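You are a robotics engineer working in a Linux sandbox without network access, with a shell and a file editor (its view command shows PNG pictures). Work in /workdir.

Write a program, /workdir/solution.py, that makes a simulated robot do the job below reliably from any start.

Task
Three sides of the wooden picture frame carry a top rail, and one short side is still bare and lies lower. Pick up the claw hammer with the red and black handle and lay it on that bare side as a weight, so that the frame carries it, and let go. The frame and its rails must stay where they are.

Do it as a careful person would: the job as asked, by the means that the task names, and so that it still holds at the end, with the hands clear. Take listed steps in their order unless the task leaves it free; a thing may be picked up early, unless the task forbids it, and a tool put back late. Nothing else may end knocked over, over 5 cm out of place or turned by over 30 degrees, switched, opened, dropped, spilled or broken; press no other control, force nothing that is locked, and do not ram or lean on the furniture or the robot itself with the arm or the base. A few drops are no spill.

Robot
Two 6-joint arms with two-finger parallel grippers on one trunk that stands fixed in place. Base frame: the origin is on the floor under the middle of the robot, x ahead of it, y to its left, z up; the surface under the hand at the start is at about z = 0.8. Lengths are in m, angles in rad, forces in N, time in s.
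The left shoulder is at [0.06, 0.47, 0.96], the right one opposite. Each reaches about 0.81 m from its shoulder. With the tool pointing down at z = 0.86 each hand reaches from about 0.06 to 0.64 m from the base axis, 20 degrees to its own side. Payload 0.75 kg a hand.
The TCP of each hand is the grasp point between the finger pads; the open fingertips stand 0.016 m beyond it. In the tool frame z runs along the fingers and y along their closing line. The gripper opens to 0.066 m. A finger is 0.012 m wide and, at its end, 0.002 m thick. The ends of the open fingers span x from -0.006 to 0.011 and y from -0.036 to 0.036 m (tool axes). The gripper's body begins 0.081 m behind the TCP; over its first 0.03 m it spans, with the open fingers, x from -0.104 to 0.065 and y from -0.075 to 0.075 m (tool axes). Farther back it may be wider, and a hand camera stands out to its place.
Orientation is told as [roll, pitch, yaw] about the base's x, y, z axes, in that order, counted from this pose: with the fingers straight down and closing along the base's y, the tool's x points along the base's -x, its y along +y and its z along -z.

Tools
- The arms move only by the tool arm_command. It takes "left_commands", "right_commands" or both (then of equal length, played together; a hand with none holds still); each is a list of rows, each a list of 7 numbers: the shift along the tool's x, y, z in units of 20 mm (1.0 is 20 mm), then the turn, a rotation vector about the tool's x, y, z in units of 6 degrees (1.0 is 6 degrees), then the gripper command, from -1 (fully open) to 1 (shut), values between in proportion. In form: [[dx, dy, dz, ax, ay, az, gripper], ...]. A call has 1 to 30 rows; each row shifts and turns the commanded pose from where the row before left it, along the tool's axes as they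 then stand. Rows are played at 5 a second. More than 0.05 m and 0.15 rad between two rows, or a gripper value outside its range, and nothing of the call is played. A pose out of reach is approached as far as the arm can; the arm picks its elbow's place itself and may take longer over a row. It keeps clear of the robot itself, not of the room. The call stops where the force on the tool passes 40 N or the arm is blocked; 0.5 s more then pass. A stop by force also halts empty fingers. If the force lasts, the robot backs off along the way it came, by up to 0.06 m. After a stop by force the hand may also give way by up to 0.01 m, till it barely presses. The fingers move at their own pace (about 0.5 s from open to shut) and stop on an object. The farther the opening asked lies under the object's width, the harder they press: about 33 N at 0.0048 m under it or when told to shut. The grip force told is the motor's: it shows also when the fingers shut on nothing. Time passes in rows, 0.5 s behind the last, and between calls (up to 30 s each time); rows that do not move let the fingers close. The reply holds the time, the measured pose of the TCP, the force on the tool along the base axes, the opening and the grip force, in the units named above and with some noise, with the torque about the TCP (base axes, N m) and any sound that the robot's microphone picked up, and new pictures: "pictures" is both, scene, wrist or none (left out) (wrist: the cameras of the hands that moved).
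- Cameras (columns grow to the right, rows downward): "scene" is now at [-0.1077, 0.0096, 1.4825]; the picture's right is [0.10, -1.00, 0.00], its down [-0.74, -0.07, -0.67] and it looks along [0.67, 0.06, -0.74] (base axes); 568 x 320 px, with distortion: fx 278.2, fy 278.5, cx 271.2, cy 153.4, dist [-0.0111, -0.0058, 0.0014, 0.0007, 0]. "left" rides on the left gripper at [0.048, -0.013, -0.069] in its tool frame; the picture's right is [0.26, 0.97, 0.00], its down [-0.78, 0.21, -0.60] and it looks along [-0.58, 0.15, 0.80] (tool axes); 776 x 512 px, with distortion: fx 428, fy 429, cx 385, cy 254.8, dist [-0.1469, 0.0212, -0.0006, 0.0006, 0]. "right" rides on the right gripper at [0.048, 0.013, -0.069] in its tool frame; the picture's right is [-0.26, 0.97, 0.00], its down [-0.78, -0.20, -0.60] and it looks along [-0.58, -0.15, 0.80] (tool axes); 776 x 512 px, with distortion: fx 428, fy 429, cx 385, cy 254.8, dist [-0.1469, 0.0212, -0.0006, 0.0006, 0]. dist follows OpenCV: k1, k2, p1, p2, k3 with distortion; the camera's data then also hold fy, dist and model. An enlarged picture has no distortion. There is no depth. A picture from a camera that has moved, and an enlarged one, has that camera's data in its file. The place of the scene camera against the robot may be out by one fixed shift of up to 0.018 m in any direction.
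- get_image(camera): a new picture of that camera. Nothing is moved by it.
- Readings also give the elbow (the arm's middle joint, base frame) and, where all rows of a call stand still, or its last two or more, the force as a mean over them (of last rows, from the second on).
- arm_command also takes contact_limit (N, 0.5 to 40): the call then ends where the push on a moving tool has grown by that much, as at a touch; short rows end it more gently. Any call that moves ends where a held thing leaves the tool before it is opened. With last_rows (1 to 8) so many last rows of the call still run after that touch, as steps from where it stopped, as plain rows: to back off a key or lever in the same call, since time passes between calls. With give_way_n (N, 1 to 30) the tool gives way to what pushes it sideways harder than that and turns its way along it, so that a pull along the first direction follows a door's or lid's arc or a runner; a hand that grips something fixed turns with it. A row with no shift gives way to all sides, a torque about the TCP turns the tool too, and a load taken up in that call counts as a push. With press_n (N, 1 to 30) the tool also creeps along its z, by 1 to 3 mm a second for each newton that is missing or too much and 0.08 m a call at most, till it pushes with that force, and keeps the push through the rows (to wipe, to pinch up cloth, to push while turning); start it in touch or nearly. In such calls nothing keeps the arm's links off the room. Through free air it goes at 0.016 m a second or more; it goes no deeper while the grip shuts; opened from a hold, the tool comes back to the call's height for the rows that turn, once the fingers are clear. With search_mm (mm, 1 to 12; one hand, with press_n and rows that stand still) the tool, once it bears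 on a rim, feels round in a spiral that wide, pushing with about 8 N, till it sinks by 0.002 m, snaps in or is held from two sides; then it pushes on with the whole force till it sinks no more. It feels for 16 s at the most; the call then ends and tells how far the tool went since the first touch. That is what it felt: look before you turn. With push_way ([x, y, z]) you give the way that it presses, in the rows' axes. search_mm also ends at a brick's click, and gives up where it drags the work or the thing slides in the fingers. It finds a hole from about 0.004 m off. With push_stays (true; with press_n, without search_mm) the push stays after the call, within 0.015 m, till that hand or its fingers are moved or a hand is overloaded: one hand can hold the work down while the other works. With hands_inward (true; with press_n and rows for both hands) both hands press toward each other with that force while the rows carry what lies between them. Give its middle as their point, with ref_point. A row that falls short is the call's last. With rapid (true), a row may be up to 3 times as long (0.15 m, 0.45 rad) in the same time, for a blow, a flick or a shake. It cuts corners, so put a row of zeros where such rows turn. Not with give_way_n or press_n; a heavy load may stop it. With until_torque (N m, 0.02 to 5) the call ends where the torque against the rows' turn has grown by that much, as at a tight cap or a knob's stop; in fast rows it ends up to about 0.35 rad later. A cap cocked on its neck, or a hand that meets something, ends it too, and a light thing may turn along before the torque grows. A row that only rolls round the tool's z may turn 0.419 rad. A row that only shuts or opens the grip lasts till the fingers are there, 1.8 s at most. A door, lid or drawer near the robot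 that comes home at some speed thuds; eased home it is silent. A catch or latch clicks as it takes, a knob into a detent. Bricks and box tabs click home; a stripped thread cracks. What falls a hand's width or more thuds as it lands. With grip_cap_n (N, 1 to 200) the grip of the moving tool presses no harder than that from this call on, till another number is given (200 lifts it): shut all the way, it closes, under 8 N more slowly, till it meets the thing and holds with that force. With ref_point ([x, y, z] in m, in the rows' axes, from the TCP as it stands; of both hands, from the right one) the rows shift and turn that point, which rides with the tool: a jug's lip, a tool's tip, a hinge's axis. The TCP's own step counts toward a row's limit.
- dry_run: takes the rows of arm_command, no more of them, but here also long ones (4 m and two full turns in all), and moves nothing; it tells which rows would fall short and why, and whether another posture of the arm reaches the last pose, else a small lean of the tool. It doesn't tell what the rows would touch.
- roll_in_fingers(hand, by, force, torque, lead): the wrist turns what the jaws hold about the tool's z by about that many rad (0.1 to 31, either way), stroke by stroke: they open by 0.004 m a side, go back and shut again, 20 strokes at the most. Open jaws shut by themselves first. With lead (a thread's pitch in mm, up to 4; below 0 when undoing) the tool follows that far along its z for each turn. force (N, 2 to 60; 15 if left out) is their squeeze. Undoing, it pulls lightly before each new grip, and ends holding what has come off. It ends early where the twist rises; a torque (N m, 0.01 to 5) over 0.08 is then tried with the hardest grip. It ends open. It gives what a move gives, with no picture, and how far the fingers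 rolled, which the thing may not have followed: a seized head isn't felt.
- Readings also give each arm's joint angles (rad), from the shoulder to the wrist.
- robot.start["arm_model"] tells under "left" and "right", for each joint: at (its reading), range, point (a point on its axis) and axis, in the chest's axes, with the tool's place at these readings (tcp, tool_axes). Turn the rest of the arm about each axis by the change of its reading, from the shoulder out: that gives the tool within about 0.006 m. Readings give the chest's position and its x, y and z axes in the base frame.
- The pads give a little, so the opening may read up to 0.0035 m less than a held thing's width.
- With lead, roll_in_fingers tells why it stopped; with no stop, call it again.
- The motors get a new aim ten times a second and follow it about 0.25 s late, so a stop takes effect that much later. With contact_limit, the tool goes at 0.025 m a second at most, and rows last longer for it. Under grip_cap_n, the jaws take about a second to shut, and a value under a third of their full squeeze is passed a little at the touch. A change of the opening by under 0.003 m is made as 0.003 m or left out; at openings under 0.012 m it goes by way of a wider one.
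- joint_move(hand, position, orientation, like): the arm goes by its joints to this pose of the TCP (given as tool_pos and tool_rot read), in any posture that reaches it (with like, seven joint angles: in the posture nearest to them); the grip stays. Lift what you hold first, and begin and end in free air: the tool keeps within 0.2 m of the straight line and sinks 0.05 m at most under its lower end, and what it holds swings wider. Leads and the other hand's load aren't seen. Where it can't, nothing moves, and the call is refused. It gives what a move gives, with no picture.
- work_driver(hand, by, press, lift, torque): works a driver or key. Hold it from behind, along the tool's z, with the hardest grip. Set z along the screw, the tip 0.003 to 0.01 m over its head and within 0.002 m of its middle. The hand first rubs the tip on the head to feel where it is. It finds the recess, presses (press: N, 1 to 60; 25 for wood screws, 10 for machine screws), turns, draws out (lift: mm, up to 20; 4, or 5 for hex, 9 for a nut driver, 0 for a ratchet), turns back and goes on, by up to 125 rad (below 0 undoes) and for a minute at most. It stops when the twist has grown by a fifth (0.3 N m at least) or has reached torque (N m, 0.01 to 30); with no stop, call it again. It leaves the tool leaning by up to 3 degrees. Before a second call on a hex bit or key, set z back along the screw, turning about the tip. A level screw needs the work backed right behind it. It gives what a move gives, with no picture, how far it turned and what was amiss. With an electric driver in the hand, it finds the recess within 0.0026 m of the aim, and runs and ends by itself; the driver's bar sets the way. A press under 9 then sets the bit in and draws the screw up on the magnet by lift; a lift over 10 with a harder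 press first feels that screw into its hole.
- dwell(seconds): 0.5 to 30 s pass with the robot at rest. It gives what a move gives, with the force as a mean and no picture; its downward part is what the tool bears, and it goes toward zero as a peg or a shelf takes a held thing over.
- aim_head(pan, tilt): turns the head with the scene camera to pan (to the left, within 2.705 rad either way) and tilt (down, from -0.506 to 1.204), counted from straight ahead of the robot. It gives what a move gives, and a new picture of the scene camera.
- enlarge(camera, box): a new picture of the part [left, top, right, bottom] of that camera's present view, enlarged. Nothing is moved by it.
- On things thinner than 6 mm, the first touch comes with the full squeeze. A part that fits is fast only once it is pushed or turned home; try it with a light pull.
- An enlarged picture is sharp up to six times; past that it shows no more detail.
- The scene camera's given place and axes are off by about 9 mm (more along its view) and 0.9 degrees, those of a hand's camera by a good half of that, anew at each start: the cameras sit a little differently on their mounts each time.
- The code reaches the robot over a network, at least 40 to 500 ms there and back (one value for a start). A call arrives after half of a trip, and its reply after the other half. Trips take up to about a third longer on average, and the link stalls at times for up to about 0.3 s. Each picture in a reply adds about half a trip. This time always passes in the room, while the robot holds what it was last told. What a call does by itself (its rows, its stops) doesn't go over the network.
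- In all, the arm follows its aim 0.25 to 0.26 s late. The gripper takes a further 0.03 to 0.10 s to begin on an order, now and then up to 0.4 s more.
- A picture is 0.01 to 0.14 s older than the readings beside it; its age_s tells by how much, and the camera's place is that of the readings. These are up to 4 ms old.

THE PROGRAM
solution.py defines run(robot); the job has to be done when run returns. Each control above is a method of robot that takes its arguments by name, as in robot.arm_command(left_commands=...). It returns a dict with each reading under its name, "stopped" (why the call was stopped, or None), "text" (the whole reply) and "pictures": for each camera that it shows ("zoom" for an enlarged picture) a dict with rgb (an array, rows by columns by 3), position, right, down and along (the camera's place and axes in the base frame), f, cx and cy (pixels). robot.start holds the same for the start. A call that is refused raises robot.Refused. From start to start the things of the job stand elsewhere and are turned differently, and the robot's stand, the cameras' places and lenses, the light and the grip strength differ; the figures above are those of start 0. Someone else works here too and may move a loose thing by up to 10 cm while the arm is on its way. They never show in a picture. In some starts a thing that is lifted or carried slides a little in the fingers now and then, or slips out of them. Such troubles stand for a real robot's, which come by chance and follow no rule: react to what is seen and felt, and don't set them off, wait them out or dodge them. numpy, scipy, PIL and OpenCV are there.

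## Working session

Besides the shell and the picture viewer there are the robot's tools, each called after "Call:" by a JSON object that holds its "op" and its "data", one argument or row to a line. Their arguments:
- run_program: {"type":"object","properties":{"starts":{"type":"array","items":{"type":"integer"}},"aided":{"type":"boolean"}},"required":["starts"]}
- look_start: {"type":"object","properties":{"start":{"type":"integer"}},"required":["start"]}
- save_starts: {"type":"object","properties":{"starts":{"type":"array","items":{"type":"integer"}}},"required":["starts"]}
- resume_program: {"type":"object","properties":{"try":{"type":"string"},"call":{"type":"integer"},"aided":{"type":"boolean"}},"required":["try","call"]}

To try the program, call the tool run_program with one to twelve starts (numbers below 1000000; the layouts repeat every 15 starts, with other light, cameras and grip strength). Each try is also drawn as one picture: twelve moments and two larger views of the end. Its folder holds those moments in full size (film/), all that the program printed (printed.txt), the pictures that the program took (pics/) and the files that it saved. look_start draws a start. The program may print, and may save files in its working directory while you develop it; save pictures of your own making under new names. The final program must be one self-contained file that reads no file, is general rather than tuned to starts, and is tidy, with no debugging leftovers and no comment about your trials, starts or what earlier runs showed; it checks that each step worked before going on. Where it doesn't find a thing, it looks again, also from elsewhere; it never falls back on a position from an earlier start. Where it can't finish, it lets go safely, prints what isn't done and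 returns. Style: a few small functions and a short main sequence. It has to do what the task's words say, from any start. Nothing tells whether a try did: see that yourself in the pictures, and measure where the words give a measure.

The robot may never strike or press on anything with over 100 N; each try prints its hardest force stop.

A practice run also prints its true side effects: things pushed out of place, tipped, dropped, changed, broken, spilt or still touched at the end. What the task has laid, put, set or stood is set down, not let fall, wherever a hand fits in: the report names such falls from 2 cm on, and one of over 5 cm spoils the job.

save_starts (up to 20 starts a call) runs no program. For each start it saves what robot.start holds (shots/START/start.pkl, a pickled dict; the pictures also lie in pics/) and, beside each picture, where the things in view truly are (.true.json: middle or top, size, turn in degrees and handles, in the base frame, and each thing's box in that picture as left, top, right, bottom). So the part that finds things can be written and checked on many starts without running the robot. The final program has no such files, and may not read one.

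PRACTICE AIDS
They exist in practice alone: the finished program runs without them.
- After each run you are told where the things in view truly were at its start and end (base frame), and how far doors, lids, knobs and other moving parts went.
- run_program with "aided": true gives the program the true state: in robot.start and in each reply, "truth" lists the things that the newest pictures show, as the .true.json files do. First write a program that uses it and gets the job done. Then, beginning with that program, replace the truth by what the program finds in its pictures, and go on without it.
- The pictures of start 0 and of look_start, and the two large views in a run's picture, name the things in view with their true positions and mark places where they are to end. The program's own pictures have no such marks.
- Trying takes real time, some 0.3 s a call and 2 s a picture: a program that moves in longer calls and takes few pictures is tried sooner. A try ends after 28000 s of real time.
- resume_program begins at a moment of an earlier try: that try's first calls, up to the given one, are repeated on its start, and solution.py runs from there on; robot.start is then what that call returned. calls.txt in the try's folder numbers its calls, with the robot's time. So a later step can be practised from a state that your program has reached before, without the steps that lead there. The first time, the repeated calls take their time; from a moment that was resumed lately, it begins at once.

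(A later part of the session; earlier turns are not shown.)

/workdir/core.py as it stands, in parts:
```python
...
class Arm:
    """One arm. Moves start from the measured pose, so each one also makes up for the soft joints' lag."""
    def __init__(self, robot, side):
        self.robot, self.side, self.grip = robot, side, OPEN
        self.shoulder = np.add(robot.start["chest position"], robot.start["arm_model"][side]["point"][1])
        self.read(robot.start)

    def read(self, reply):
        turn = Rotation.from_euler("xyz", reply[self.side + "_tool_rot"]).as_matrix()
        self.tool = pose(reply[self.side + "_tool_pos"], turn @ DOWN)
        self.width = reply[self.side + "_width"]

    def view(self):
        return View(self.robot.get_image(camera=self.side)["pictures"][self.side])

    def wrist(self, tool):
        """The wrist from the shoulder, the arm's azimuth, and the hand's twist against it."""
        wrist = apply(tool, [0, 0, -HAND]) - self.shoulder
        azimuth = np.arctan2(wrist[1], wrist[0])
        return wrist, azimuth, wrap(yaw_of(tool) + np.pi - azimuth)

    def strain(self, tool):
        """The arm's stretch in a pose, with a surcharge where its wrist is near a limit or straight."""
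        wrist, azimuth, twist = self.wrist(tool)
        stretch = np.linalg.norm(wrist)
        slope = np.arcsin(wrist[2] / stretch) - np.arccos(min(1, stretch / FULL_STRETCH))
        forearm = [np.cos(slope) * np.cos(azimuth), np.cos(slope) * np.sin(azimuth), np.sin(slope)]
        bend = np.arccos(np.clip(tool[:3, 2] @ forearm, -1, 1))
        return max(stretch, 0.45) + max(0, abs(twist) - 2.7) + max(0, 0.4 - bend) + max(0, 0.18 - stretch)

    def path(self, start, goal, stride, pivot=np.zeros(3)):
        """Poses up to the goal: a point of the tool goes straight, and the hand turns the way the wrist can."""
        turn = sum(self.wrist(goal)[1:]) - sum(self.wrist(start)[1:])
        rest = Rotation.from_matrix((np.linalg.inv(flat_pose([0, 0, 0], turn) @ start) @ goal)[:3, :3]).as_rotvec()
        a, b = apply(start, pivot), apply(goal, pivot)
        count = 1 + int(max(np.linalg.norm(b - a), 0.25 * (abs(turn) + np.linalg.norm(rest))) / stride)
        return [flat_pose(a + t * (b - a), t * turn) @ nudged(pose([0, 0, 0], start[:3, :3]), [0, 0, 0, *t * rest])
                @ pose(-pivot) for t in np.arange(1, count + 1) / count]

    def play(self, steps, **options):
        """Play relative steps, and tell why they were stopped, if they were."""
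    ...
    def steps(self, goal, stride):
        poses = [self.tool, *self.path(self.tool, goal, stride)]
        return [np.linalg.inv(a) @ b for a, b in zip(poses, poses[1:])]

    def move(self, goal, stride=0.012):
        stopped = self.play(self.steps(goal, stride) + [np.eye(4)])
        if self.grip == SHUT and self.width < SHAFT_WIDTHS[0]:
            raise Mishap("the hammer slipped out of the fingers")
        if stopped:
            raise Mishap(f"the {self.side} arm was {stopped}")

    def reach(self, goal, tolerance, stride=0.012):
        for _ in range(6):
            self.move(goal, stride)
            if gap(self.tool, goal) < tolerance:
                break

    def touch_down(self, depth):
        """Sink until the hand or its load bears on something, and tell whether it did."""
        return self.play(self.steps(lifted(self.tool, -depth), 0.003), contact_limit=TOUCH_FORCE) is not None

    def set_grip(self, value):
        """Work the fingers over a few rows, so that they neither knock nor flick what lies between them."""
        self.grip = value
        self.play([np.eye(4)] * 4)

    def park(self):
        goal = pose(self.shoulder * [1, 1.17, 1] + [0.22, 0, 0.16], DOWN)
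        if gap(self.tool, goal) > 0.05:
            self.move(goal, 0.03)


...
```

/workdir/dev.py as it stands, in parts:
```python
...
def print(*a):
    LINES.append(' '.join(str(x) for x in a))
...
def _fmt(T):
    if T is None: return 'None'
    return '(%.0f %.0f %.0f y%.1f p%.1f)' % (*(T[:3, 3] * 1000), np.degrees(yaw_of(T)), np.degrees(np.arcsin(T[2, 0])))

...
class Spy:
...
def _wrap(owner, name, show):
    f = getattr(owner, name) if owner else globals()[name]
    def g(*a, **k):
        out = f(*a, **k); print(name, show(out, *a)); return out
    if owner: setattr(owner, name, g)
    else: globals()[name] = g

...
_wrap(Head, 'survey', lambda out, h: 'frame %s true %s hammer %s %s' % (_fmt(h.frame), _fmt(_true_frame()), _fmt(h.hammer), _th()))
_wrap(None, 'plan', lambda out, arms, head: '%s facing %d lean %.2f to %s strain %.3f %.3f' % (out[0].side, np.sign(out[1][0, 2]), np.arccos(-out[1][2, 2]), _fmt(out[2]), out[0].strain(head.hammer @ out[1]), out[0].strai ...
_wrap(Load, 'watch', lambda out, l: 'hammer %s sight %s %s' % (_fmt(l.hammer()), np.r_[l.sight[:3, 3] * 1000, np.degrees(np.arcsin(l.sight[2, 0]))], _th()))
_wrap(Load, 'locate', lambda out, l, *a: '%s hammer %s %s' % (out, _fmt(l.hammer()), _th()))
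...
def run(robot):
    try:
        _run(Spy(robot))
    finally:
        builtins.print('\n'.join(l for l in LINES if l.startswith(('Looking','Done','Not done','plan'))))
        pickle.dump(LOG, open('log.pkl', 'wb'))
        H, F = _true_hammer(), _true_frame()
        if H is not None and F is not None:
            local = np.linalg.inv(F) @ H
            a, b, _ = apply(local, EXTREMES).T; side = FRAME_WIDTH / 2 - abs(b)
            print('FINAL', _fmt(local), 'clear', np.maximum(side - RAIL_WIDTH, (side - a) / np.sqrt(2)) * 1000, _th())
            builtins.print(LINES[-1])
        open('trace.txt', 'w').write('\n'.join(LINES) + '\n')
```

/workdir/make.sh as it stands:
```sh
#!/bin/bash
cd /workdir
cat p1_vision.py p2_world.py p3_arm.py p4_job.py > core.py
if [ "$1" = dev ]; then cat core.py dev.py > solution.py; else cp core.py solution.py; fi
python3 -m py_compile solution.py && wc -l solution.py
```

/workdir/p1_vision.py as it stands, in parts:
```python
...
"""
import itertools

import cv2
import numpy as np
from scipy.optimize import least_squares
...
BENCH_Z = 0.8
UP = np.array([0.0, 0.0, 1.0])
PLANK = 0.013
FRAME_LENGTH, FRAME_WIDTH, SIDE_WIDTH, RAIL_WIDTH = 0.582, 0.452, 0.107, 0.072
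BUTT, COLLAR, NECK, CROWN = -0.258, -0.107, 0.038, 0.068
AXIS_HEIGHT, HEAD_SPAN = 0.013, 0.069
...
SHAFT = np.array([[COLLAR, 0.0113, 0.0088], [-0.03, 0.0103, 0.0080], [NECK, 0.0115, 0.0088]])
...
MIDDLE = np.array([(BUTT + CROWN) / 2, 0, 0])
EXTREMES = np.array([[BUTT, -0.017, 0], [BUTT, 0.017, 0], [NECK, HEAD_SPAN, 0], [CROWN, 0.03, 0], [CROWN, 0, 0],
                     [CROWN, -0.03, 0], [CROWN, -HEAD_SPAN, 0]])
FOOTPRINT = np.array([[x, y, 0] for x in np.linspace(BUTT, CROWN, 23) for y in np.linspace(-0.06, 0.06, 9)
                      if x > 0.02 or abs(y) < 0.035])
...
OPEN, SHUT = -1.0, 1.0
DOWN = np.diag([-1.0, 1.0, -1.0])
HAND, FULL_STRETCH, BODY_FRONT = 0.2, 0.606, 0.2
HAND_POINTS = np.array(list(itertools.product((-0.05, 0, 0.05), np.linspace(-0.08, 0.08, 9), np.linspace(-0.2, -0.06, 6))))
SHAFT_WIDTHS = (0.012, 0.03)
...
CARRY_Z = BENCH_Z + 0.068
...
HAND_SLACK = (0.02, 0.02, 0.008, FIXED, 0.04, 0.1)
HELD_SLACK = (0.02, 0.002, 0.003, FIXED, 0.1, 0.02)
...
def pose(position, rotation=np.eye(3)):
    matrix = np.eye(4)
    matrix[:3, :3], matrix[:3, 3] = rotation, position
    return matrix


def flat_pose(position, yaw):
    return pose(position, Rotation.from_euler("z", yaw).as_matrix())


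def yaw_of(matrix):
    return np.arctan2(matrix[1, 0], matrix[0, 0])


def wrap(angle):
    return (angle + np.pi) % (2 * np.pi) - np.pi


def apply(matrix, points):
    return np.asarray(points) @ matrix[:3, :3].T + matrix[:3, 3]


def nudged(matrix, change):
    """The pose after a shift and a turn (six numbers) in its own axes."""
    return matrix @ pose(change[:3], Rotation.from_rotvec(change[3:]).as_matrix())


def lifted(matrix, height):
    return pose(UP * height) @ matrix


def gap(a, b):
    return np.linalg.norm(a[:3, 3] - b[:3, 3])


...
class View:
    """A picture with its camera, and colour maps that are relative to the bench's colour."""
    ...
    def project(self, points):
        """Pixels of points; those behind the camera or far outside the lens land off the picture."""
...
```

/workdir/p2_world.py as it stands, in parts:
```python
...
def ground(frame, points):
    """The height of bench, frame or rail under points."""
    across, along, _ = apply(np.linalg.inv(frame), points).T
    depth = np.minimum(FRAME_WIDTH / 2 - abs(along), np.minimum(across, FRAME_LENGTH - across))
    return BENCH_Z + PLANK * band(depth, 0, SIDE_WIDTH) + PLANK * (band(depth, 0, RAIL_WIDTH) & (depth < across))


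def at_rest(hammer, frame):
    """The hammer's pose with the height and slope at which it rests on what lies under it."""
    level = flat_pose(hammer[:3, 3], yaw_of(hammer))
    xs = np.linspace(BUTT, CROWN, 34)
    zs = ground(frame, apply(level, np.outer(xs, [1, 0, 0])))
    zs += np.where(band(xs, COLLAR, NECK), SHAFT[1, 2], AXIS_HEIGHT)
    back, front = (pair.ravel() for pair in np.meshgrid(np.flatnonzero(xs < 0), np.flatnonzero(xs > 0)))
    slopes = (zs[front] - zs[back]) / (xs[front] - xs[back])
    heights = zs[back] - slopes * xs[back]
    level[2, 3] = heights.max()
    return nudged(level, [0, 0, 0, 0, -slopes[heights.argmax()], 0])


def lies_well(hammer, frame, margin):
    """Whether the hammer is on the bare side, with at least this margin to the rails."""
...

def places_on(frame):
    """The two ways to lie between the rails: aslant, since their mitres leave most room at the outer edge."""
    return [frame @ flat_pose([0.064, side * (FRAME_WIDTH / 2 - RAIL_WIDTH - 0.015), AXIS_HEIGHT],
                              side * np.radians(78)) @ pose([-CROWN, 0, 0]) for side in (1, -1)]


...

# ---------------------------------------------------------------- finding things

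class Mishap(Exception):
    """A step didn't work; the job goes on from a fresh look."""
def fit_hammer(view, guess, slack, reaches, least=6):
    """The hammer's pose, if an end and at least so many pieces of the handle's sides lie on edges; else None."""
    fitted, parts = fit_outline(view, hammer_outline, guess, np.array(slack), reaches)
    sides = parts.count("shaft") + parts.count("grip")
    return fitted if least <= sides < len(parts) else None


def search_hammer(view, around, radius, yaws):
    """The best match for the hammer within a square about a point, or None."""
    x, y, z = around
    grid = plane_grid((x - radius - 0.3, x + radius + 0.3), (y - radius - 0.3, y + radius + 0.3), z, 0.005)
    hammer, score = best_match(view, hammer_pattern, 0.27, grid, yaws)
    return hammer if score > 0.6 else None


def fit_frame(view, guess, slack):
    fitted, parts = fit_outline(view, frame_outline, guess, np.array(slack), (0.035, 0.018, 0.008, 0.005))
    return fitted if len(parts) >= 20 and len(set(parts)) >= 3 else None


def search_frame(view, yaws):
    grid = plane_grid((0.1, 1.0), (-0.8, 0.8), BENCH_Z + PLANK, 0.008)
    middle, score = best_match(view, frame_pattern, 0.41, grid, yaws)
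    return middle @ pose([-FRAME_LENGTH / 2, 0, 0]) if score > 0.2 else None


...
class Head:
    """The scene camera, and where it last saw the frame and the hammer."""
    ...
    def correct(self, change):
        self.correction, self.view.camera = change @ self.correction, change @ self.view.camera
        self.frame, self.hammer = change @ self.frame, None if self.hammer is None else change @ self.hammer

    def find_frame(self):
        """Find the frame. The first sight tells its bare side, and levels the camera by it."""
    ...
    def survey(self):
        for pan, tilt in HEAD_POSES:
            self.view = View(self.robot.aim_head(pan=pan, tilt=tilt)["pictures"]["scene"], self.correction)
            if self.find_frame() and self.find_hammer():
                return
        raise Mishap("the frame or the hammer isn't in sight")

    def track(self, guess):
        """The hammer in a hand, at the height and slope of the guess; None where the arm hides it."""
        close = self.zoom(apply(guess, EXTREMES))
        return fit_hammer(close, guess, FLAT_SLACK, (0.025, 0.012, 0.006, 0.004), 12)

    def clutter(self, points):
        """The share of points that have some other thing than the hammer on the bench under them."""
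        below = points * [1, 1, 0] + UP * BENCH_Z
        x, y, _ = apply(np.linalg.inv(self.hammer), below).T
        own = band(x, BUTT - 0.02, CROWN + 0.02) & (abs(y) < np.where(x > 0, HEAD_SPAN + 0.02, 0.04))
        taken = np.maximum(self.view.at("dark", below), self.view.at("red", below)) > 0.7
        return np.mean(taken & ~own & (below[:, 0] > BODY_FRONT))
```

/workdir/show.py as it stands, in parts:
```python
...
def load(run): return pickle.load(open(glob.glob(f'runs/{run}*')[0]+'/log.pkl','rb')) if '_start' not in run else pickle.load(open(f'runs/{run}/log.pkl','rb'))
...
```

```bash
cd /workdir && mkdir -p old1 && cp p1_vision.py p2_world.py p3_arm.py p4_job.py dev.py old1/ && python3 - <<'E'
import re
s=open('p1_vision.py').read()
s=s.replace('''HAND, FULL_STRETCH, BODY_FRONT = 0.2, 0.606, 0.2
''','''HAND, FULL_STRETCH, FULL_OPENING, BODY_FRONT = 0.2, 0.606, 0.066, 0.2
# The wrist's distance from the shoulder up to which an arm can raise the hammer, and can still hold it out.
LIFT_REACH, HOLD_REACH = 0.47, 0.565
LEANS = (0.1, 0.3, 0.49)
''')
s=s.replace('''import itertools

''','''import itertools
from collections import namedtuple

''')
s=s.replace('''def gap(a, b):''','''def aligned(matrix, other):
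    """The pose with its height and slope kept, at the other's spot and heading."""
    return flat_pose([*other[:2, 3], matrix[2, 3]], yaw_of(other) - yaw_of(matrix)) @ pose([0, 0, 0], matrix[:3, :3])


def gap(a, b):''')
open('p1_vision.py','w').write(s)

s=open('p2_world.py').read()
s=s.replace("xs = np.linspace(BUTT, CROWN, 34)","xs = np.linspace(BUTT + 0.005, CROWN - 0.005, 64)")
a=s.index('def places_on'); b=s.index('# ---------------------------------------------------------------- finding things')
s=s[:a]+'''def places_between_rails():
    """The two ways to lie on the bare side, in frame axes: aslant, as the mitres leave most room at its outer edge."""
    return [flat_pose([0.064, side * (FRAME_WIDTH / 2 - RAIL_WIDTH - 0.015), AXIS_HEIGHT], side * np.radians(78))
            @ pose([-CROWN, 0, 0]) for side in (1, -1)]


def places_halfway():
    """Where one arm can leave the hammer for the other: head on the bare side, handle across the end of a rail."""
    return [flat_pose([0.05, -side * (FRAME_WIDTH / 2 - RAIL_WIDTH - 0.027), PLANK + SHAFT[1, 2]], side * np.radians(84))
            for side in (1, -1)]


'''+s[b:]
s=s.replace('''    def track(self, guess):''','''    def follow_frame(self):
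        """Look whether the frame is still where it was; what the arm hides is taken to be."""
        self.view = View(self.robot.get_image(camera="scene")["pictures"]["scene"], self.correction)
        before = self.frame
        if self.find_frame() and gap(self.frame, before) < 0.008:
            self.frame = before

    def track(self, guess):''')
open('p2_world.py','w').write(s)

s=open('p3_arm.py').read()
s=s.replace('''        self.robot, self.side, self.grip = robot, side, OPEN
''','''        self.robot, self.side, self.grip, self.lift_reach = robot, side, OPEN, LIFT_REACH
''')
s=s.replace("return max(stretch, 0.45) + max(0, abs(twist) - 2.7)","return max(stretch, 0.44) + max(0, abs(twist) - 2.7)")
s=s.replace('''    def path(self''','''    def overload(self, tools):
        """How far a loaded path goes past the arm's reach, which is shorter where it lifts or draws in."""
        strains = [self.strain(tool) for tool in tools]
        hoisting = [strains[0], *(a - 0.015 for a, b in zip(strains[1:], strains[2:]) if b < a)]
        return max(max(hoisting) - self.lift_reach, max(strains) - HOLD_REACH)

    def path(self''')
s=s.replace('''        if self.grip == SHUT and self.width < SHAFT_WIDTHS[0]:
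''','''        if self.grip == SHUT and not self.holds():
''')
s=s.replace('''    def view(self):''','''    def holds(self):
        return self.grip == SHUT and self.width > SHAFT_WIDTHS[0]

    def view(self):''')
s=s.replace('''    def touch_down(self''','''    def take_weight(self, angle):
        """Raise the shoulder alone: it lags most, and a straight lift would first drag the load inward."""
        axis = np.cross(self.wrist(self.tool)[0], UP)
        turn = Rotation.from_rotvec(angle * axis / np.linalg.norm(axis)).as_matrix()
        self.move(pose(self.shoulder, turn) @ pose(-self.shoulder) @ self.tool, 0.008)

    def touch_down(self''')
open('p3_arm.py','w').write(s)
E
sed -i 's/^SHAFT_WIDTHS = .*/SHAFT_WIDTHS = (0.012, 0.038)/' p1_vision.py
cat > p4_job.py <<'E'


# ---------------------------------------------------------------- planning

# grasp is the tool in hammer axes, place the hammer in frame axes; a move is within reach if its overload is below 0.
Move = namedtuple("Move", "cost overload action arm grasp place")


def grasp_pose(facing, lean, along=0.0):
    """The tool in hammer axes: pads astride the handle, leaning toward the head (facing 1) or the butt (-1)."""
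    turn = Rotation.from_euler("yz", [np.pi - lean, 0 if facing > 0 else np.pi])
    return pose([along, 0, 0], turn.as_matrix()) @ pose([0, 0, -0.002])


def carry_path(arm, hammer, place, grasp):
    """The hammer's poses on its way to above a place: level, turning about its middle, clear of the robot."""
    start, goal = (flat_pose([*end[:2, 3], CARRY_Z], yaw_of(end)) @ grasp for end in (hammer, place))
    hold = np.linalg.inv(grasp)
    path = [tool @ hold for tool in (start, *arm.path(start, goal, 0.045, apply(hold, MIDDLE)))]
    return [pose([max(0, BODY_FRONT - apply(step, EXTREMES)[:, 0].min()), 0, 0]) @ step for step in path]


def carries(arms, head, places):
    """The ways to lift the hammer at its balance point and take it to one of the places."""
    for arm, facing, lean, place in itertools.product(arms, (1, -1), LEANS, places):
        grasp = grasp_pose(facing, lean)
        path = [head.hammer, *carry_path(arm, head.hammer, head.frame @ place, grasp)]
        overload = arm.overload([step @ grasp for step in path])
        crowding = head.clutter(apply(head.hammer @ grasp, HAND_POINTS))
        yield Move(overload + 0.3 * crowding + 0.0003 * len(path) + 0.005 * abs(lean - 0.3),
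                   overload, carry, arm, grasp, place)


def drags(arms, head):
    """The ways to draw the hammer by its handle over the free bench, to where an arm can lift it."""
    for length, heading in itertools.product((0.04, 0.07, 0.1, 0.13), np.radians(np.arange(0, 360, 20))):
        shift = length * np.array([np.cos(heading), np.sin(heading), 0])
        place = head.hammer @ pose(shift)
        swept = np.vstack([apply(head.hammer @ pose(part * shift), FOOTPRINT) for part in (0.6, 1.2)])
        hindrance = 3 * head.clutter(swept) + np.mean(ground(head.frame, swept) > BENCH_Z)
        hindrance += 3 * max(0, BODY_FRONT + 0.015 - apply(place, EXTREMES)[:, 0].min())
        for arm, facing, along in itertools.product(arms, (1, -1), (0, -0.07, -0.14, -0.2)):
            grasp = grasp_pose(facing, LEANS[1], along)
            overload = arm.strain(place @ grasp_pose(facing, LEANS[-1])) - arm.lift_reach
            awkwardness = 0.5 * max(arm.strain(end @ grasp) - 0.48 for end in (head.hammer, place))
            yield Move(0.01 + 0.3 * overload + max(0, awkwardness) + hindrance + abs(along * shift[1]) + 0.02 * length,
                       overload, drag, arm, grasp, np.linalg.inv(head.frame) @ place)


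def plan(arms, head):
    """The next move: onto the bare side if an arm reaches that far, else halfway, else nearer to an arm."""
    halfway = [place for place in places_halfway() if gap(head.frame @ place, head.hammer) > 0.03]
    moves = []
    for places in (places_between_rails(), halfway):
        moves.append(min(carries(arms, head, places), key=lambda move: (move.overload > 0, move.cost)))
        if moves[-1].overload <= 0:
            return moves[-1]
    return min(*moves, *drags(arms, head), key=lambda move: move.cost)


# ---------------------------------------------------------------- handling

class Load:
    """The hammer in a hand, which that hand's camera watches for sliding."""

    def __init__(self, arm, seen, resting):
        self.arm = arm
        self.sight = self.look(np.linalg.inv(arm.tool) @ seen, HAND_SLACK)
        self.hold = np.linalg.inv(arm.tool) @ aligned(resting, arm.tool @ self.sight)

    def look(self, guess, slack):
        hammer = fit_hammer(self.arm.view(), self.arm.tool @ guess, slack, (0.012, 0.006, 0.003, 0.002))
        return guess if hammer is None else np.linalg.inv(self.arm.tool) @ hammer

    def watch(self):
        sight = self.look(self.sight, HELD_SLACK)
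        self.hold, self.sight = self.hold @ np.linalg.inv(self.sight) @ sight, sight

    def hammer(self):
        return self.arm.tool @ self.hold

    def locate(self, head):
        """Let the scene camera, which also sees the frame, tell where the hammer is, unless the arm hides it."""
        seen = head.track(self.hammer())
        if seen is not None:
            self.hold = np.linalg.inv(self.arm.tool) @ seen

    def move(self, hammer, tolerance=np.inf):
        return self.arm.reach(hammer @ np.linalg.inv(self.hold), tolerance)


def anchor(arm, head):
    """Take out the scene camera's offset against the arms, by a look at the frame with a hand's camera."""
    arm.reach(head.frame @ pose([0, 0, 0.24], DOWN), 0.02, 0.03)
    view = arm.view()
    frame = search_frame(view, yaw_of(head.frame) + np.radians(np.arange(-10, 11, 2)))
    frame = None if frame is None else fit_frame(view, frame, [0.03] * 3 + [0.1] * 3)
    if frame is not None:
        eye = view.camera[:3, 3]
        head.correct(pose((eye - apply(head.frame @ np.linalg.inv(frame), eye)) * [1, 1, 0]))


def sight_hammer(arm, expected):
    """The hammer as the hand's camera sees it; it must be about where it is expected."""
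    view = arm.view()
    hammer = search_hammer(view, expected[:3, 3], 0.05, yaw_of(expected) + np.radians(np.arange(-20, 21, 2)))
    if hammer is not None:
        hammer = fit_hammer(view, aligned(expected, hammer), HAND_SLACK, (0.02, 0.01, 0.005, 0.003))
    return check_unmoved(hammer, expected, 0.04)


def check_unmoved(hammer, expected, limit):
    if hammer is None or gap(hammer, expected) > limit or abs(wrap(yaw_of(hammer) - yaw_of(expected))) > 0.2:
        raise Mishap("the hammer isn't where it was seen")
    return hammer


def take_hold(arm, head, grasp):
    facing = np.sign(grasp[0, 2])
    lookout = head.hammer @ pose([-0.085 * facing, 0, 0.125]) @ grasp_pose(facing, 0.05, grasp[0, 3])
    arm.reach(lookout, 0.02, 0.03)
    hammer = sight_hammer(arm, head.hammer)
    arm.reach(lifted(hammer @ grasp, 0.065), 0.01)
    hammer = check_unmoved(fit_hammer(arm.view(), hammer, HAND_SLACK, (0.02, 0.01, 0.005, 0.003)), hammer, 0.025)
    for height in (0.048, 0.037, 0.027):
        arm.move(lifted(hammer @ grasp, height), 0.006)
    arm.touch_down(arm.tool[2, 3] - (hammer @ grasp)[2, 3] + 0.002)
    if gap(arm.tool, hammer @ grasp) > 0.016:
        raise Mishap("the fingers didn't come down astride the handle")
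    arm.set_grip(SHUT)
    if not SHAFT_WIDTHS[0] < arm.width < SHAFT_WIDTHS[1]:
        raise Mishap("the fingers didn't close on the handle")
    return Load(arm, nudged(hammer, [0, (np.linalg.inv(hammer) @ arm.tool)[1, 3], 0, 0, 0, 0]), head.hammer)


def drag(load, head, place):
    load.arm.take_weight(0.03)
    load.arm.reach(pose([*(head.frame @ place - head.hammer)[:2, 3], 0]) @ load.arm.tool, 0.015, 0.006)


def carry(load, head, place):
    arm = load.arm
    path = carry_path(arm, load.hammer(), head.frame @ place, np.linalg.inv(load.hold))
    arm.take_weight(0.06)
    for number, step in enumerate(path):
        if number % 2:
            load.watch()
        load.move(step, np.inf if number else 0.008)
    head.follow_frame()
    for height in (0.036, 0.028, 0.022, 0.018):
        load.watch()
        load.locate(head)
        load.move(lifted(head.frame @ place, height))


def let_go(arm):
    """Lower what the hand holds until it rests, release it, and take the hand straight up."""
    if arm.holds():
        arm.touch_down(arm.tool[2, 3] - BENCH_Z + 0.02)
    if arm.holds():
        arm.set_grip(max(OPEN, 1 - 2 * (arm.width + 0.028) / FULL_OPENING))
    arm.play(arm.steps(lifted(arm.tool, max(0, BENCH_Z + 0.15 - arm.tool[2, 3])), 0.01))
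    arm.set_grip(OPEN)


def shift_hammer(move, head):
    try:
        move.action(take_hold(move.arm, head, move.grasp), head, move.place)
    finally:
        let_go(move.arm)


def run(robot):
    arms, head = [Arm(robot, side) for side in ("left", "right")], Head(robot)
    anchored = False
    for moves_left in range(14, -1, -1):
        try:
            for arm in arms:
                arm.park()
            head.survey()
            if lies_well(head.hammer, head.frame, 0.003):
                print("Done: the hammer lies on the frame's bare side.")
                return
            if not anchored:
                arm = min(arms, key=lambda arm: np.linalg.norm(arm.shoulder - head.frame[:3, 3]))
                anchor(arm, head)
                arm.park()
                anchored = True
            if moves_left:
                shift_hammer(plan(arms, head), head)
        except (Mishap, robot.Refused) as mishap:
            print(f"Looking again: {mishap}.")
    print("Not done: the hammer doesn't lie on the frame's bare side.")
E
python3 - <<'E'
s=open('/workdir/dev.py').read()
a=s.index("_wrap(None, 'plan'"); b=s.index("_wrap(Load, 'watch'")
s=s[:a]+'''_wrap(None, 'plan', lambda m, arms, head: '%s %s facing %d lean %.2f along %.2f to %s strain %.3f %.3f over %.3f' % (m.action.__name__, m.arm.side, np.sign(m.grasp[0, 2]), np.arccos(-m.grasp[2, 2]), m.grasp[0, 3], _fmt(head.frame @ m.place), m.arm.strain(head.hammer @ m.grasp), m.arm.strain(head.frame @ m.place @ m.grasp), m.overload))
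_wrap(Head, 'follow_frame', lambda out, h: _fmt(h.frame))
'''+s[b:]
s=s.replace("        open('trace.txt', 'w')","""        open('trace.txt', 'w')""")
open('/workdir/dev.py','w').write(s)
E
cat > t_plan.py <<'E'
import pickle,time,sys
exec(open('core.py').read())
class R: pass
def setup(i):
    L=pickle.load(open(f'runs/005_start{i}/log.pkl','rb')); Tr={t['name']:t for t in L['truth']}
    r=R(); r.start=pickle.load(open(f'shots/{i}/start.pkl','rb'))
    arms=[Arm(r,s) for s in ('left','right')]; h=Head(r); h.view=View(L['scene'])
    t=Tr['claw hammer']; h.hammer=flat_pose(t['centre'], np.radians(t['yaw'])) @ pose([0.095, -0.0035, 0])
    t=Tr['frame front side']; h.frame=flat_pose(t['top'], np.radians(t['yaw'] + 90)) @ pose([-0.040, 0, 0])
    H=search_hammer(h.view,[0.4,0,0.813],0.45,np.radians(np.arange(0,360,4)))
    h.view.camera=pose((h.hammer-H)[:3,3])@h.view.camera
    # paint out the hammer
    m=np.zeros(h.view.maps['dark'].shape,np.uint8)
    for p in h.view.project(apply(h.hammer,np.vstack([FOOTPRINT,EXTREMES]))): cv2.circle(m,(int(p[0]),int(p[1])),7,1,-1)
    for k in ('dark','red'): h.view.maps[k][m>0]=0
    return arms,h
if __name__=='__main__':
  for i in (0,1,2,3,4,6,7,9,10,11,12,13):
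    arms,h=setup(i)
    print(i,h.hammer[:2,3].round(3),'%.0f'%np.degrees(yaw_of(h.hammer)))
    for k in range(4):
        t0=time.time()
        m=plan(arms,h); p=h.frame@m.place; g=m.grasp; arm=m.arm
        print('   ',m.action.__name__,arm.side,int(np.sign(g[0,2])),'%.2f %.2f'%(np.arccos(-g[2,2]),g[0,3]),p[:2,3].round(3),'%.0f'%np.degrees(yaw_of(p)),'strain %.3f %.3f'%(arm.strain(h.hammer@g),arm.strain(p@g)),'over %.3f cost %.3f'%(m.overload,m.cost),'n',len(carry_path(arm,h.hammer,p,g)),'t %.1f'%(time.time()-t0))
        if lies_well(p,h.frame,0.01): break
        h.hammer=at_rest(p,h.frame)
E
./make.sh dev && python3 t_plan.py
```

```text
803 solution.py
0 [ 0.301 -0.288] -144
    drag right -1 0.30 -0.07 [ 0.358 -0.405] -144 strain 0.445 0.440 over 0.089 cost 0.048 n 4 t 0.2
    drag right -1 0.30 0.00 [ 0.389 -0.468] -144 strain 0.459 0.440 over -0.030 cost 0.002 n 3 t 0.2
    carry right 1 0.49 -0.00 [0.327 0.089] 82 strain 0.440 0.532 over -0.029 cost -0.020 n 23 t 0.1
    carry left -1 0.30 0.00 [0.333 0.288] 76 strain 0.440 0.440 over -0.030 cost -0.028 n 6 t 0.1
1 [ 0.298 -0.312] -89
    carry right 1 0.49 -0.00 [0.277 0.139] 82 strain 0.440 0.556 over -0.005 cost 0.001 n 18 t 0.1
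    carry left 1 0.30 -0.00 [0.283 0.338] 76 strain 0.440 0.440 over -0.030 cost -0.028 n 6 t 0.0
2 [ 0.309 -0.404] -88
    carry right -1 0.49 0.00 [0.328 0.093] -80 strain 0.440 0.551 over -0.009 cost -0.004 n 13 t 0.0
3 [ 0.555 -0.104] -5
    drag right 1 0.30 -0.14 [ 0.473 -0.161] -5 strain 0.487 0.440 over -0.019 cost 0.019 n 4 t 0.2
    carry right 1 0.49 -0.00 [0.277 0.139] 82 strain 0.451 0.556 over -0.005 cost -0.001 n 10 t 0.1
    carry left 1 0.30 -0.00 [0.283 0.338] 76 strain 0.440 0.440 over -0.030 cost -0.028 n 6 t 0.0
4 [ 0.322 -0.318] -109
    drag right 1 0.30 -0.00 [ 0.309 -0.356] -109 strain 0.440 0.440 over -0.030 cost 0.002 n 2 t 0.2
    carry right 1 0.49 -0.00 [0.277 0.089] 82 strain 0.440 0.510 over -0.030 cost -0.023 n 20 t 0.1
    carry left -1 0.30 0.00 [0.283 0.288] 76 strain 0.440 0.440 over -0.030 cost -0.028 n 6 t 0.0
6 [ 0.535 -0.234] -46
    drag right 1 0.30 -0.00 [ 0.477 -0.273] -46 strain 0.518 0.448 over -0.029 cost 0.022 n 3 t 0.2
    carry right 1 0.49 -0.00 [0.277 0.139] 82 strain 0.441 0.556 over -0.005 cost 0.000 n 14 t 0.1
    carry left 1 0.30 -0.00 [0.283 0.338] 76 strain 0.440 0.440 over -0.030 cost -0.028 n 6 t 0.0
7 [ 0.487 -0.326] -82
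    carry right 1 0.30 -0.00 [0.277 0.089] 82 strain 0.468 0.546 over -0.002 cost 0.003 n 17 t 0.1
    carry left -1 0.30 0.00 [0.283 0.288] 76 strain 0.440 0.440 over -0.030 cost -0.028 n 6 t 0.0
9 [ 0.308 -0.36 ] -123
    carry right -1 0.49 0.00 [0.328 0.093] -80 strain 0.453 0.551 over -0.009 cost -0.004 n 12 t 0.0
10 [ 0.57  -0.132] -3
    drag right 1 0.30 -0.14 [ 0.474 -0.162] -3 strain 0.468 0.440 over -0.022 cost 0.010 n 4 t 0.2
    carry right 1 0.49 -0.00 [0.277 0.089] 82 strain 0.448 0.510 over -0.022 cost -0.017 n 10 t 0.1
    carry left -1 0.30 0.00 [0.283 0.288] 76 strain 0.440 0.440 over -0.030 cost -0.028 n 6 t 0.0
11 [ 0.608 -0.165] 6
    drag right 1 0.30 -0.14 [ 0.479 -0.178] 6 strain 0.453 0.440 over -0.030 cost 0.004 n 4 t 0.2
    carry right 1 0.49 -0.00 [0.277 0.089] 82 strain 0.440 0.510 over -0.030 cost -0.026 n 9 t 0.1
    carry left -1 0.30 0.00 [0.283 0.288] 76 strain 0.440 0.440 over -0.030 cost -0.028 n 6 t 0.0
12 [ 0.543 -0.158] 4
    drag right 1 0.30 -0.07 [ 0.473 -0.163] 4 strain 0.468 0.440 over -0.030 cost 0.004 n 3 t 0.2
    carry right 1 0.49 -0.00 [0.277 0.089] 82 strain 0.440 0.510 over -0.030 cost -0.026 n 9 t 0.1
    carry left -1 0.30 0.00 [0.283 0.288] 76 strain 0.440 0.440 over -0.030 cost -0.028 n 6 t 0.0
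13 [ 0.474 -0.387] -91
    carry right -1 0.49 0.00 [0.278 0.093] -80 strain 0.440 0.527 over -0.030 cost -0.025 n 13 t 0.0
```

```bash
cd /workdir && cat > t_p2.py <<'E'
exec(open('t_plan.py').read().split("if __name__")[0])
np.set_printoptions(precision=0,suppress=True,linewidth=250)
for i in (0,4,1):
    arms,h=setup(i); arm=arms[1]
    for facing,lean in ((1,.49),(1,.3),(-1,-.49)):
        g=grasp_pose(facing,lean); p=h.frame@places_halfway()[0]
        path=[h.hammer,*carry_path(arm,h.hammer,p,g)]
        print(i,facing,lean,'strain',np.array([arm.strain(s@g) for s in path])*1000)
        print('      D',np.array([np.linalg.norm(arm.wrist(s@g)[0]) for s in path])*1000)
        print('  twist',np.degrees([arm.wrist(s@g)[2] for s in path]))
E
python3 t_p2.py
```

```text
0 1 0.49 strain [867. 867. 652. 440. 440. 442. 454. 464. 470. 479. 488. 500. 512. 524. 536.]
      D [399. 407. 416. 426. 432. 442. 454. 464. 470. 479. 488. 500. 512. 524. 536.]
  twist [179. 179. 167. 155. 142. 130. 118. 105.  93.  80.  68.  56.  44.  32.  21.]
0 1 0.3 strain [866. 866. 630. 440. 440. 440. 443. 459. 473. 489. 505. 523. 540. 556. 572.]
      D [365. 376. 386. 399. 409. 424. 443. 459. 473. 489. 505. 523. 540. 556. 572.]
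  twist [179. 179. 166. 152. 139. 126. 113. 101.  88.  76.  64.  53.  41.  30.  19.]
0 -1 -0.49 strain [440. 440. 440. 440. 440. 442. 454. 464. 470. 479. 488. 500. 512. 524. 618.]
      D [399. 407. 416. 426. 432. 442. 454. 464. 470. 479. 488. 500. 512. 524. 536.]
  twist [  -1.   -1.  -13.  -25.  -38.  -50.  -62.  -75.  -87. -100. -112. -124. -136. -148. -159.]
4 1 0.49 strain [440. 440. 440. 440. 440. 440. 440. 440. 440. 453. 467. 478. 487. 496. 502. 505. 506. 506. 506. 506. 514.]
      D [381. 390. 394. 398. 402. 407. 413. 418. 436. 453. 467. 478. 487. 496. 502. 505. 506. 506. 506. 506. 514.]
  twist [-149. -149. -140. -132. -124. -115. -107.  -98.  -88.  -78.  -68.  -58.  -49.  -40.  -31.  -23.  -15.   -8.   -0.    7.   16.]
4 1 0.3 strain [440. 440. 440. 440. 440. 440. 440. 440. 441. 465. 484. 500. 513. 526. 534. 540. 543. 544. 543. 543. 551.]
      D [353. 364. 371. 379. 388. 397. 407. 418. 441. 465. 484. 500. 513. 526. 534. 540. 543. 544. 543. 543. 551.]
  twist [-146. -146. -137. -128. -119. -111. -102.  -94.  -83.  -73.  -64.  -55.  -46.  -37.  -29.  -21.  -14.   -7.   -0.    6.   15.]
4 -1 -0.49 strain [440. 440. 440. 440. 440. 440. 450. 457. 460. 470. 479. 485. 489. 495. 500. 503. 505. 507. 683.]
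      D [381. 390. 394. 409. 426. 440. 450. 457. 460. 470. 479. 485. 489. 495. 500. 503. 505. 507. 514.]
  twist [  31.   31.   19.    9.   -1.  -12.  -23.  -34.  -46.  -57.  -68.  -80.  -92. -103. -115. -127. -140. -153. -164.]
1 1 0.49 strain [440. 440. 440. 440. 440. 440. 440. 460. 477. 491. 503. 514. 524. 531. 536. 540. 543. 547. 560.]
      D [348. 357. 367. 377. 392. 417. 440. 460. 477. 491. 503. 514. 524. 531. 536. 540. 543. 547. 560.]
  twist [-136. -136. -128. -120. -110.  -99.  -89.  -78.  -69.  -60.  -51.  -42.  -33.  -25.  -17.  -10.   -3.    4.   14.]
1 1 0.3 strain [440. 440. 440. 440. 440. 440. 445. 471. 493. 512. 528. 544. 556. 565. 572. 577. 581. 584. 596.]
      D [325. 337. 351. 365. 385. 416. 445. 471. 493. 512. 528. 544. 556. 565. 572. 577. 581. 584. 596.]
  twist [-132. -132. -123. -114. -105.  -94.  -84.  -74.  -65.  -56.  -48.  -39.  -31.  -23.  -16.   -9.   -2.    4.   13.]
1 -1 -0.49 strain [440. 440. 440. 440. 440. 440. 454. 468. 479. 487. 492. 503. 513. 520. 526. 533. 539. 544. 547. 556. 765.]
      D [348. 357. 366. 391. 415. 436. 454. 468. 479. 487. 492. 503. 513. 520. 526. 533. 539. 544. 547. 551. 560.]
  twist [  44.   44.   32.   24.   15.    5.   -5.  -15.  -26.  -38.  -50.  -60.  -71.  -83.  -95. -106. -118. -130. -142. -155. -166.]
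```

```bash
cd /workdir && python3 - <<'E'
s=open('p3_arm.py').read()
s=s.replace("if b < a)]","if b < a - 0.003)]")
open('p3_arm.py','w').write(s)
s=open('p2_world.py').read()
a=s.index('def places_halfway'); b=s.index('# ---------------------------------------------------------------- finding things')
s=s[:a]+'''def places_halfway():
    """Where one arm can leave the hammer for the other: on the bare side, with handle or head on the end of a rail."""
    return [flat_pose([across, side * (FRAME_WIDTH / 2 - RAIL_WIDTH - 0.028), PLANK + height], side * np.radians(yaw))
            for side in (1, -1) for across, height, yaw in ((0.05, SHAFT[1, 2], -84), (0.068, AXIS_HEIGHT, 87))]


'''+s[b:]
open('p2_world.py','w').write(s)
E
./make.sh dev && python3 t_plan.py; python3 - <<'E'
import json,glob
for i in range(15):
    for f in sorted(glob.glob(f'/workdir/shots/{i}/**/*.true.json',recursive=True)):
        d=json.load(open(f)); d=d if isinstance(d,list) else d.get('things',d)
        h=[t for t in d if t['name']=='claw hammer']
        if h: print(i,h[0]['centre'],h[0]['yaw']); break
E
```

```text
803 solution.py
0 [ 0.301 -0.288] -144
    drag right -1 0.30 -0.07 [ 0.358 -0.405] -144 strain 0.445 0.440 over 0.089 cost 0.048 n 4 t 0.2
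    drag right -1 0.30 0.00 [ 0.389 -0.468] -144 strain 0.459 0.440 over -0.030 cost 0.002 n 3 t 0.2
    carry right 1 0.49 -0.00 [0.327 0.09 ] 82 strain 0.440 0.533 over -0.028 cost -0.020 n 23 t 0.1
    carry left -1 0.30 0.00 [0.333 0.288] 76 strain 0.440 0.440 over -0.030 cost -0.028 n 6 t 0.0
1 [ 0.298 -0.312] -89
    carry right 1 0.49 -0.00 [0.277 0.14 ] 82 strain 0.440 0.557 over -0.004 cost 0.002 n 18 t 0.1
    carry left 1 0.30 -0.00 [0.283 0.338] 76 strain 0.440 0.440 over -0.030 cost -0.028 n 6 t 0.0
2 [ 0.309 -0.404] -88
    carry right -1 0.49 0.00 [0.328 0.093] -80 strain 0.440 0.551 over -0.009 cost -0.004 n 13 t 0.0
3 [ 0.555 -0.104] -5
    drag right 1 0.30 -0.14 [ 0.473 -0.161] -5 strain 0.487 0.440 over -0.019 cost 0.019 n 4 t 0.2
    carry right 1 0.49 -0.00 [0.277 0.14 ] 82 strain 0.451 0.557 over -0.004 cost 0.000 n 10 t 0.1
    carry left 1 0.30 -0.00 [0.283 0.338] 76 strain 0.440 0.440 over -0.030 cost -0.028 n 6 t 0.0
4 [ 0.322 -0.318] -109
    carry right -1 0.49 0.00 [0.295 0.089] -89 strain 0.440 0.524 over -0.030 cost -0.025 n 11 t 0.1
    carry left 1 0.30 -0.00 [0.278 0.143] -80 strain 0.440 0.440 over -0.030 cost -0.029 n 3 t 0.0
6 [ 0.535 -0.234] -46
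    drag right 1 0.30 -0.00 [ 0.477 -0.273] -46 strain 0.518 0.448 over -0.029 cost 0.022 n 3 t 0.2
    carry right 1 0.49 -0.00 [0.277 0.14 ] 82 strain 0.441 0.557 over -0.004 cost 0.001 n 14 t 0.1
    carry left 1 0.30 -0.00 [0.283 0.338] 76 strain 0.440 0.440 over -0.030 cost -0.028 n 6 t 0.0
7 [ 0.487 -0.326] -82
    carry right -1 0.49 0.00 [0.295 0.089] -89 strain 0.444 0.524 over -0.026 cost -0.021 n 12 t 0.1
    carry left 1 0.30 -0.00 [0.278 0.143] -80 strain 0.440 0.440 over -0.030 cost -0.029 n 3 t 0.0
9 [ 0.308 -0.36 ] -123
    carry right -1 0.49 0.00 [0.328 0.093] -80 strain 0.453 0.551 over -0.009 cost -0.004 n 12 t 0.0
10 [ 0.57  -0.132] -3
    drag right 1 0.30 -0.14 [ 0.474 -0.162] -3 strain 0.468 0.440 over -0.022 cost 0.010 n 4 t 0.2
    carry right 1 0.49 -0.00 [0.277 0.09 ] 82 strain 0.448 0.511 over -0.022 cost -0.017 n 10 t 0.1
    carry left -1 0.30 0.00 [0.283 0.288] 76 strain 0.440 0.440 over -0.030 cost -0.028 n 6 t 0.0
11 [ 0.608 -0.165] 6
    drag right 1 0.30 -0.14 [ 0.479 -0.178] 6 strain 0.453 0.440 over -0.030 cost 0.004 n 4 t 0.3
    carry right 1 0.49 -0.00 [0.277 0.09 ] 82 strain 0.440 0.511 over -0.030 cost -0.026 n 9 t 0.1
    carry left -1 0.30 0.00 [0.283 0.288] 76 strain 0.440 0.440 over -0.030 cost -0.028 n 6 t 0.0
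12 [ 0.543 -0.158] 4
    drag right 1 0.30 -0.07 [ 0.473 -0.163] 4 strain 0.468 0.440 over -0.030 cost 0.004 n 3 t 0.2
    carry right 1 0.49 -0.00 [0.277 0.09 ] 82 strain 0.440 0.511 over -0.030 cost -0.026 n 9 t 0.1
    carry left -1 0.30 0.00 [0.283 0.288] 76 strain 0.440 0.440 over -0.030 cost -0.028 n 6 t 0.0
13 [ 0.474 -0.387] -91
    carry right -1 0.49 0.00 [0.278 0.093] -80 strain 0.440 0.527 over -0.030 cost -0.025 n 13 t 0.0
0 [0.38, -0.235, 0.813] -144.0
1 [0.3, -0.217, 0.813] -89.0
2 [0.309, -0.309, 0.813] -88.0
3 [0.461, -0.092, 0.813] -5.0
4 [0.356, -0.229, 0.813] -109.0
5 [0.332, -0.246, 0.813] -93.0
6 [0.472, -0.163, 0.813] -46.0
7 [0.477, -0.231, 0.813] -82.0
8 [0.458, -0.217, 0.813] -81.0
9 [0.363, -0.282, 0.813] -123.0
10 [0.475, -0.124, 0.813] -3.0
11 [0.513, -0.171, 0.813] 6.0
12 [0.448, -0.161, 0.813] 4.0
13 [0.479, -0.292, 0.813] -91.0
14 [0.494, -0.167, 0.813] -2.0
```

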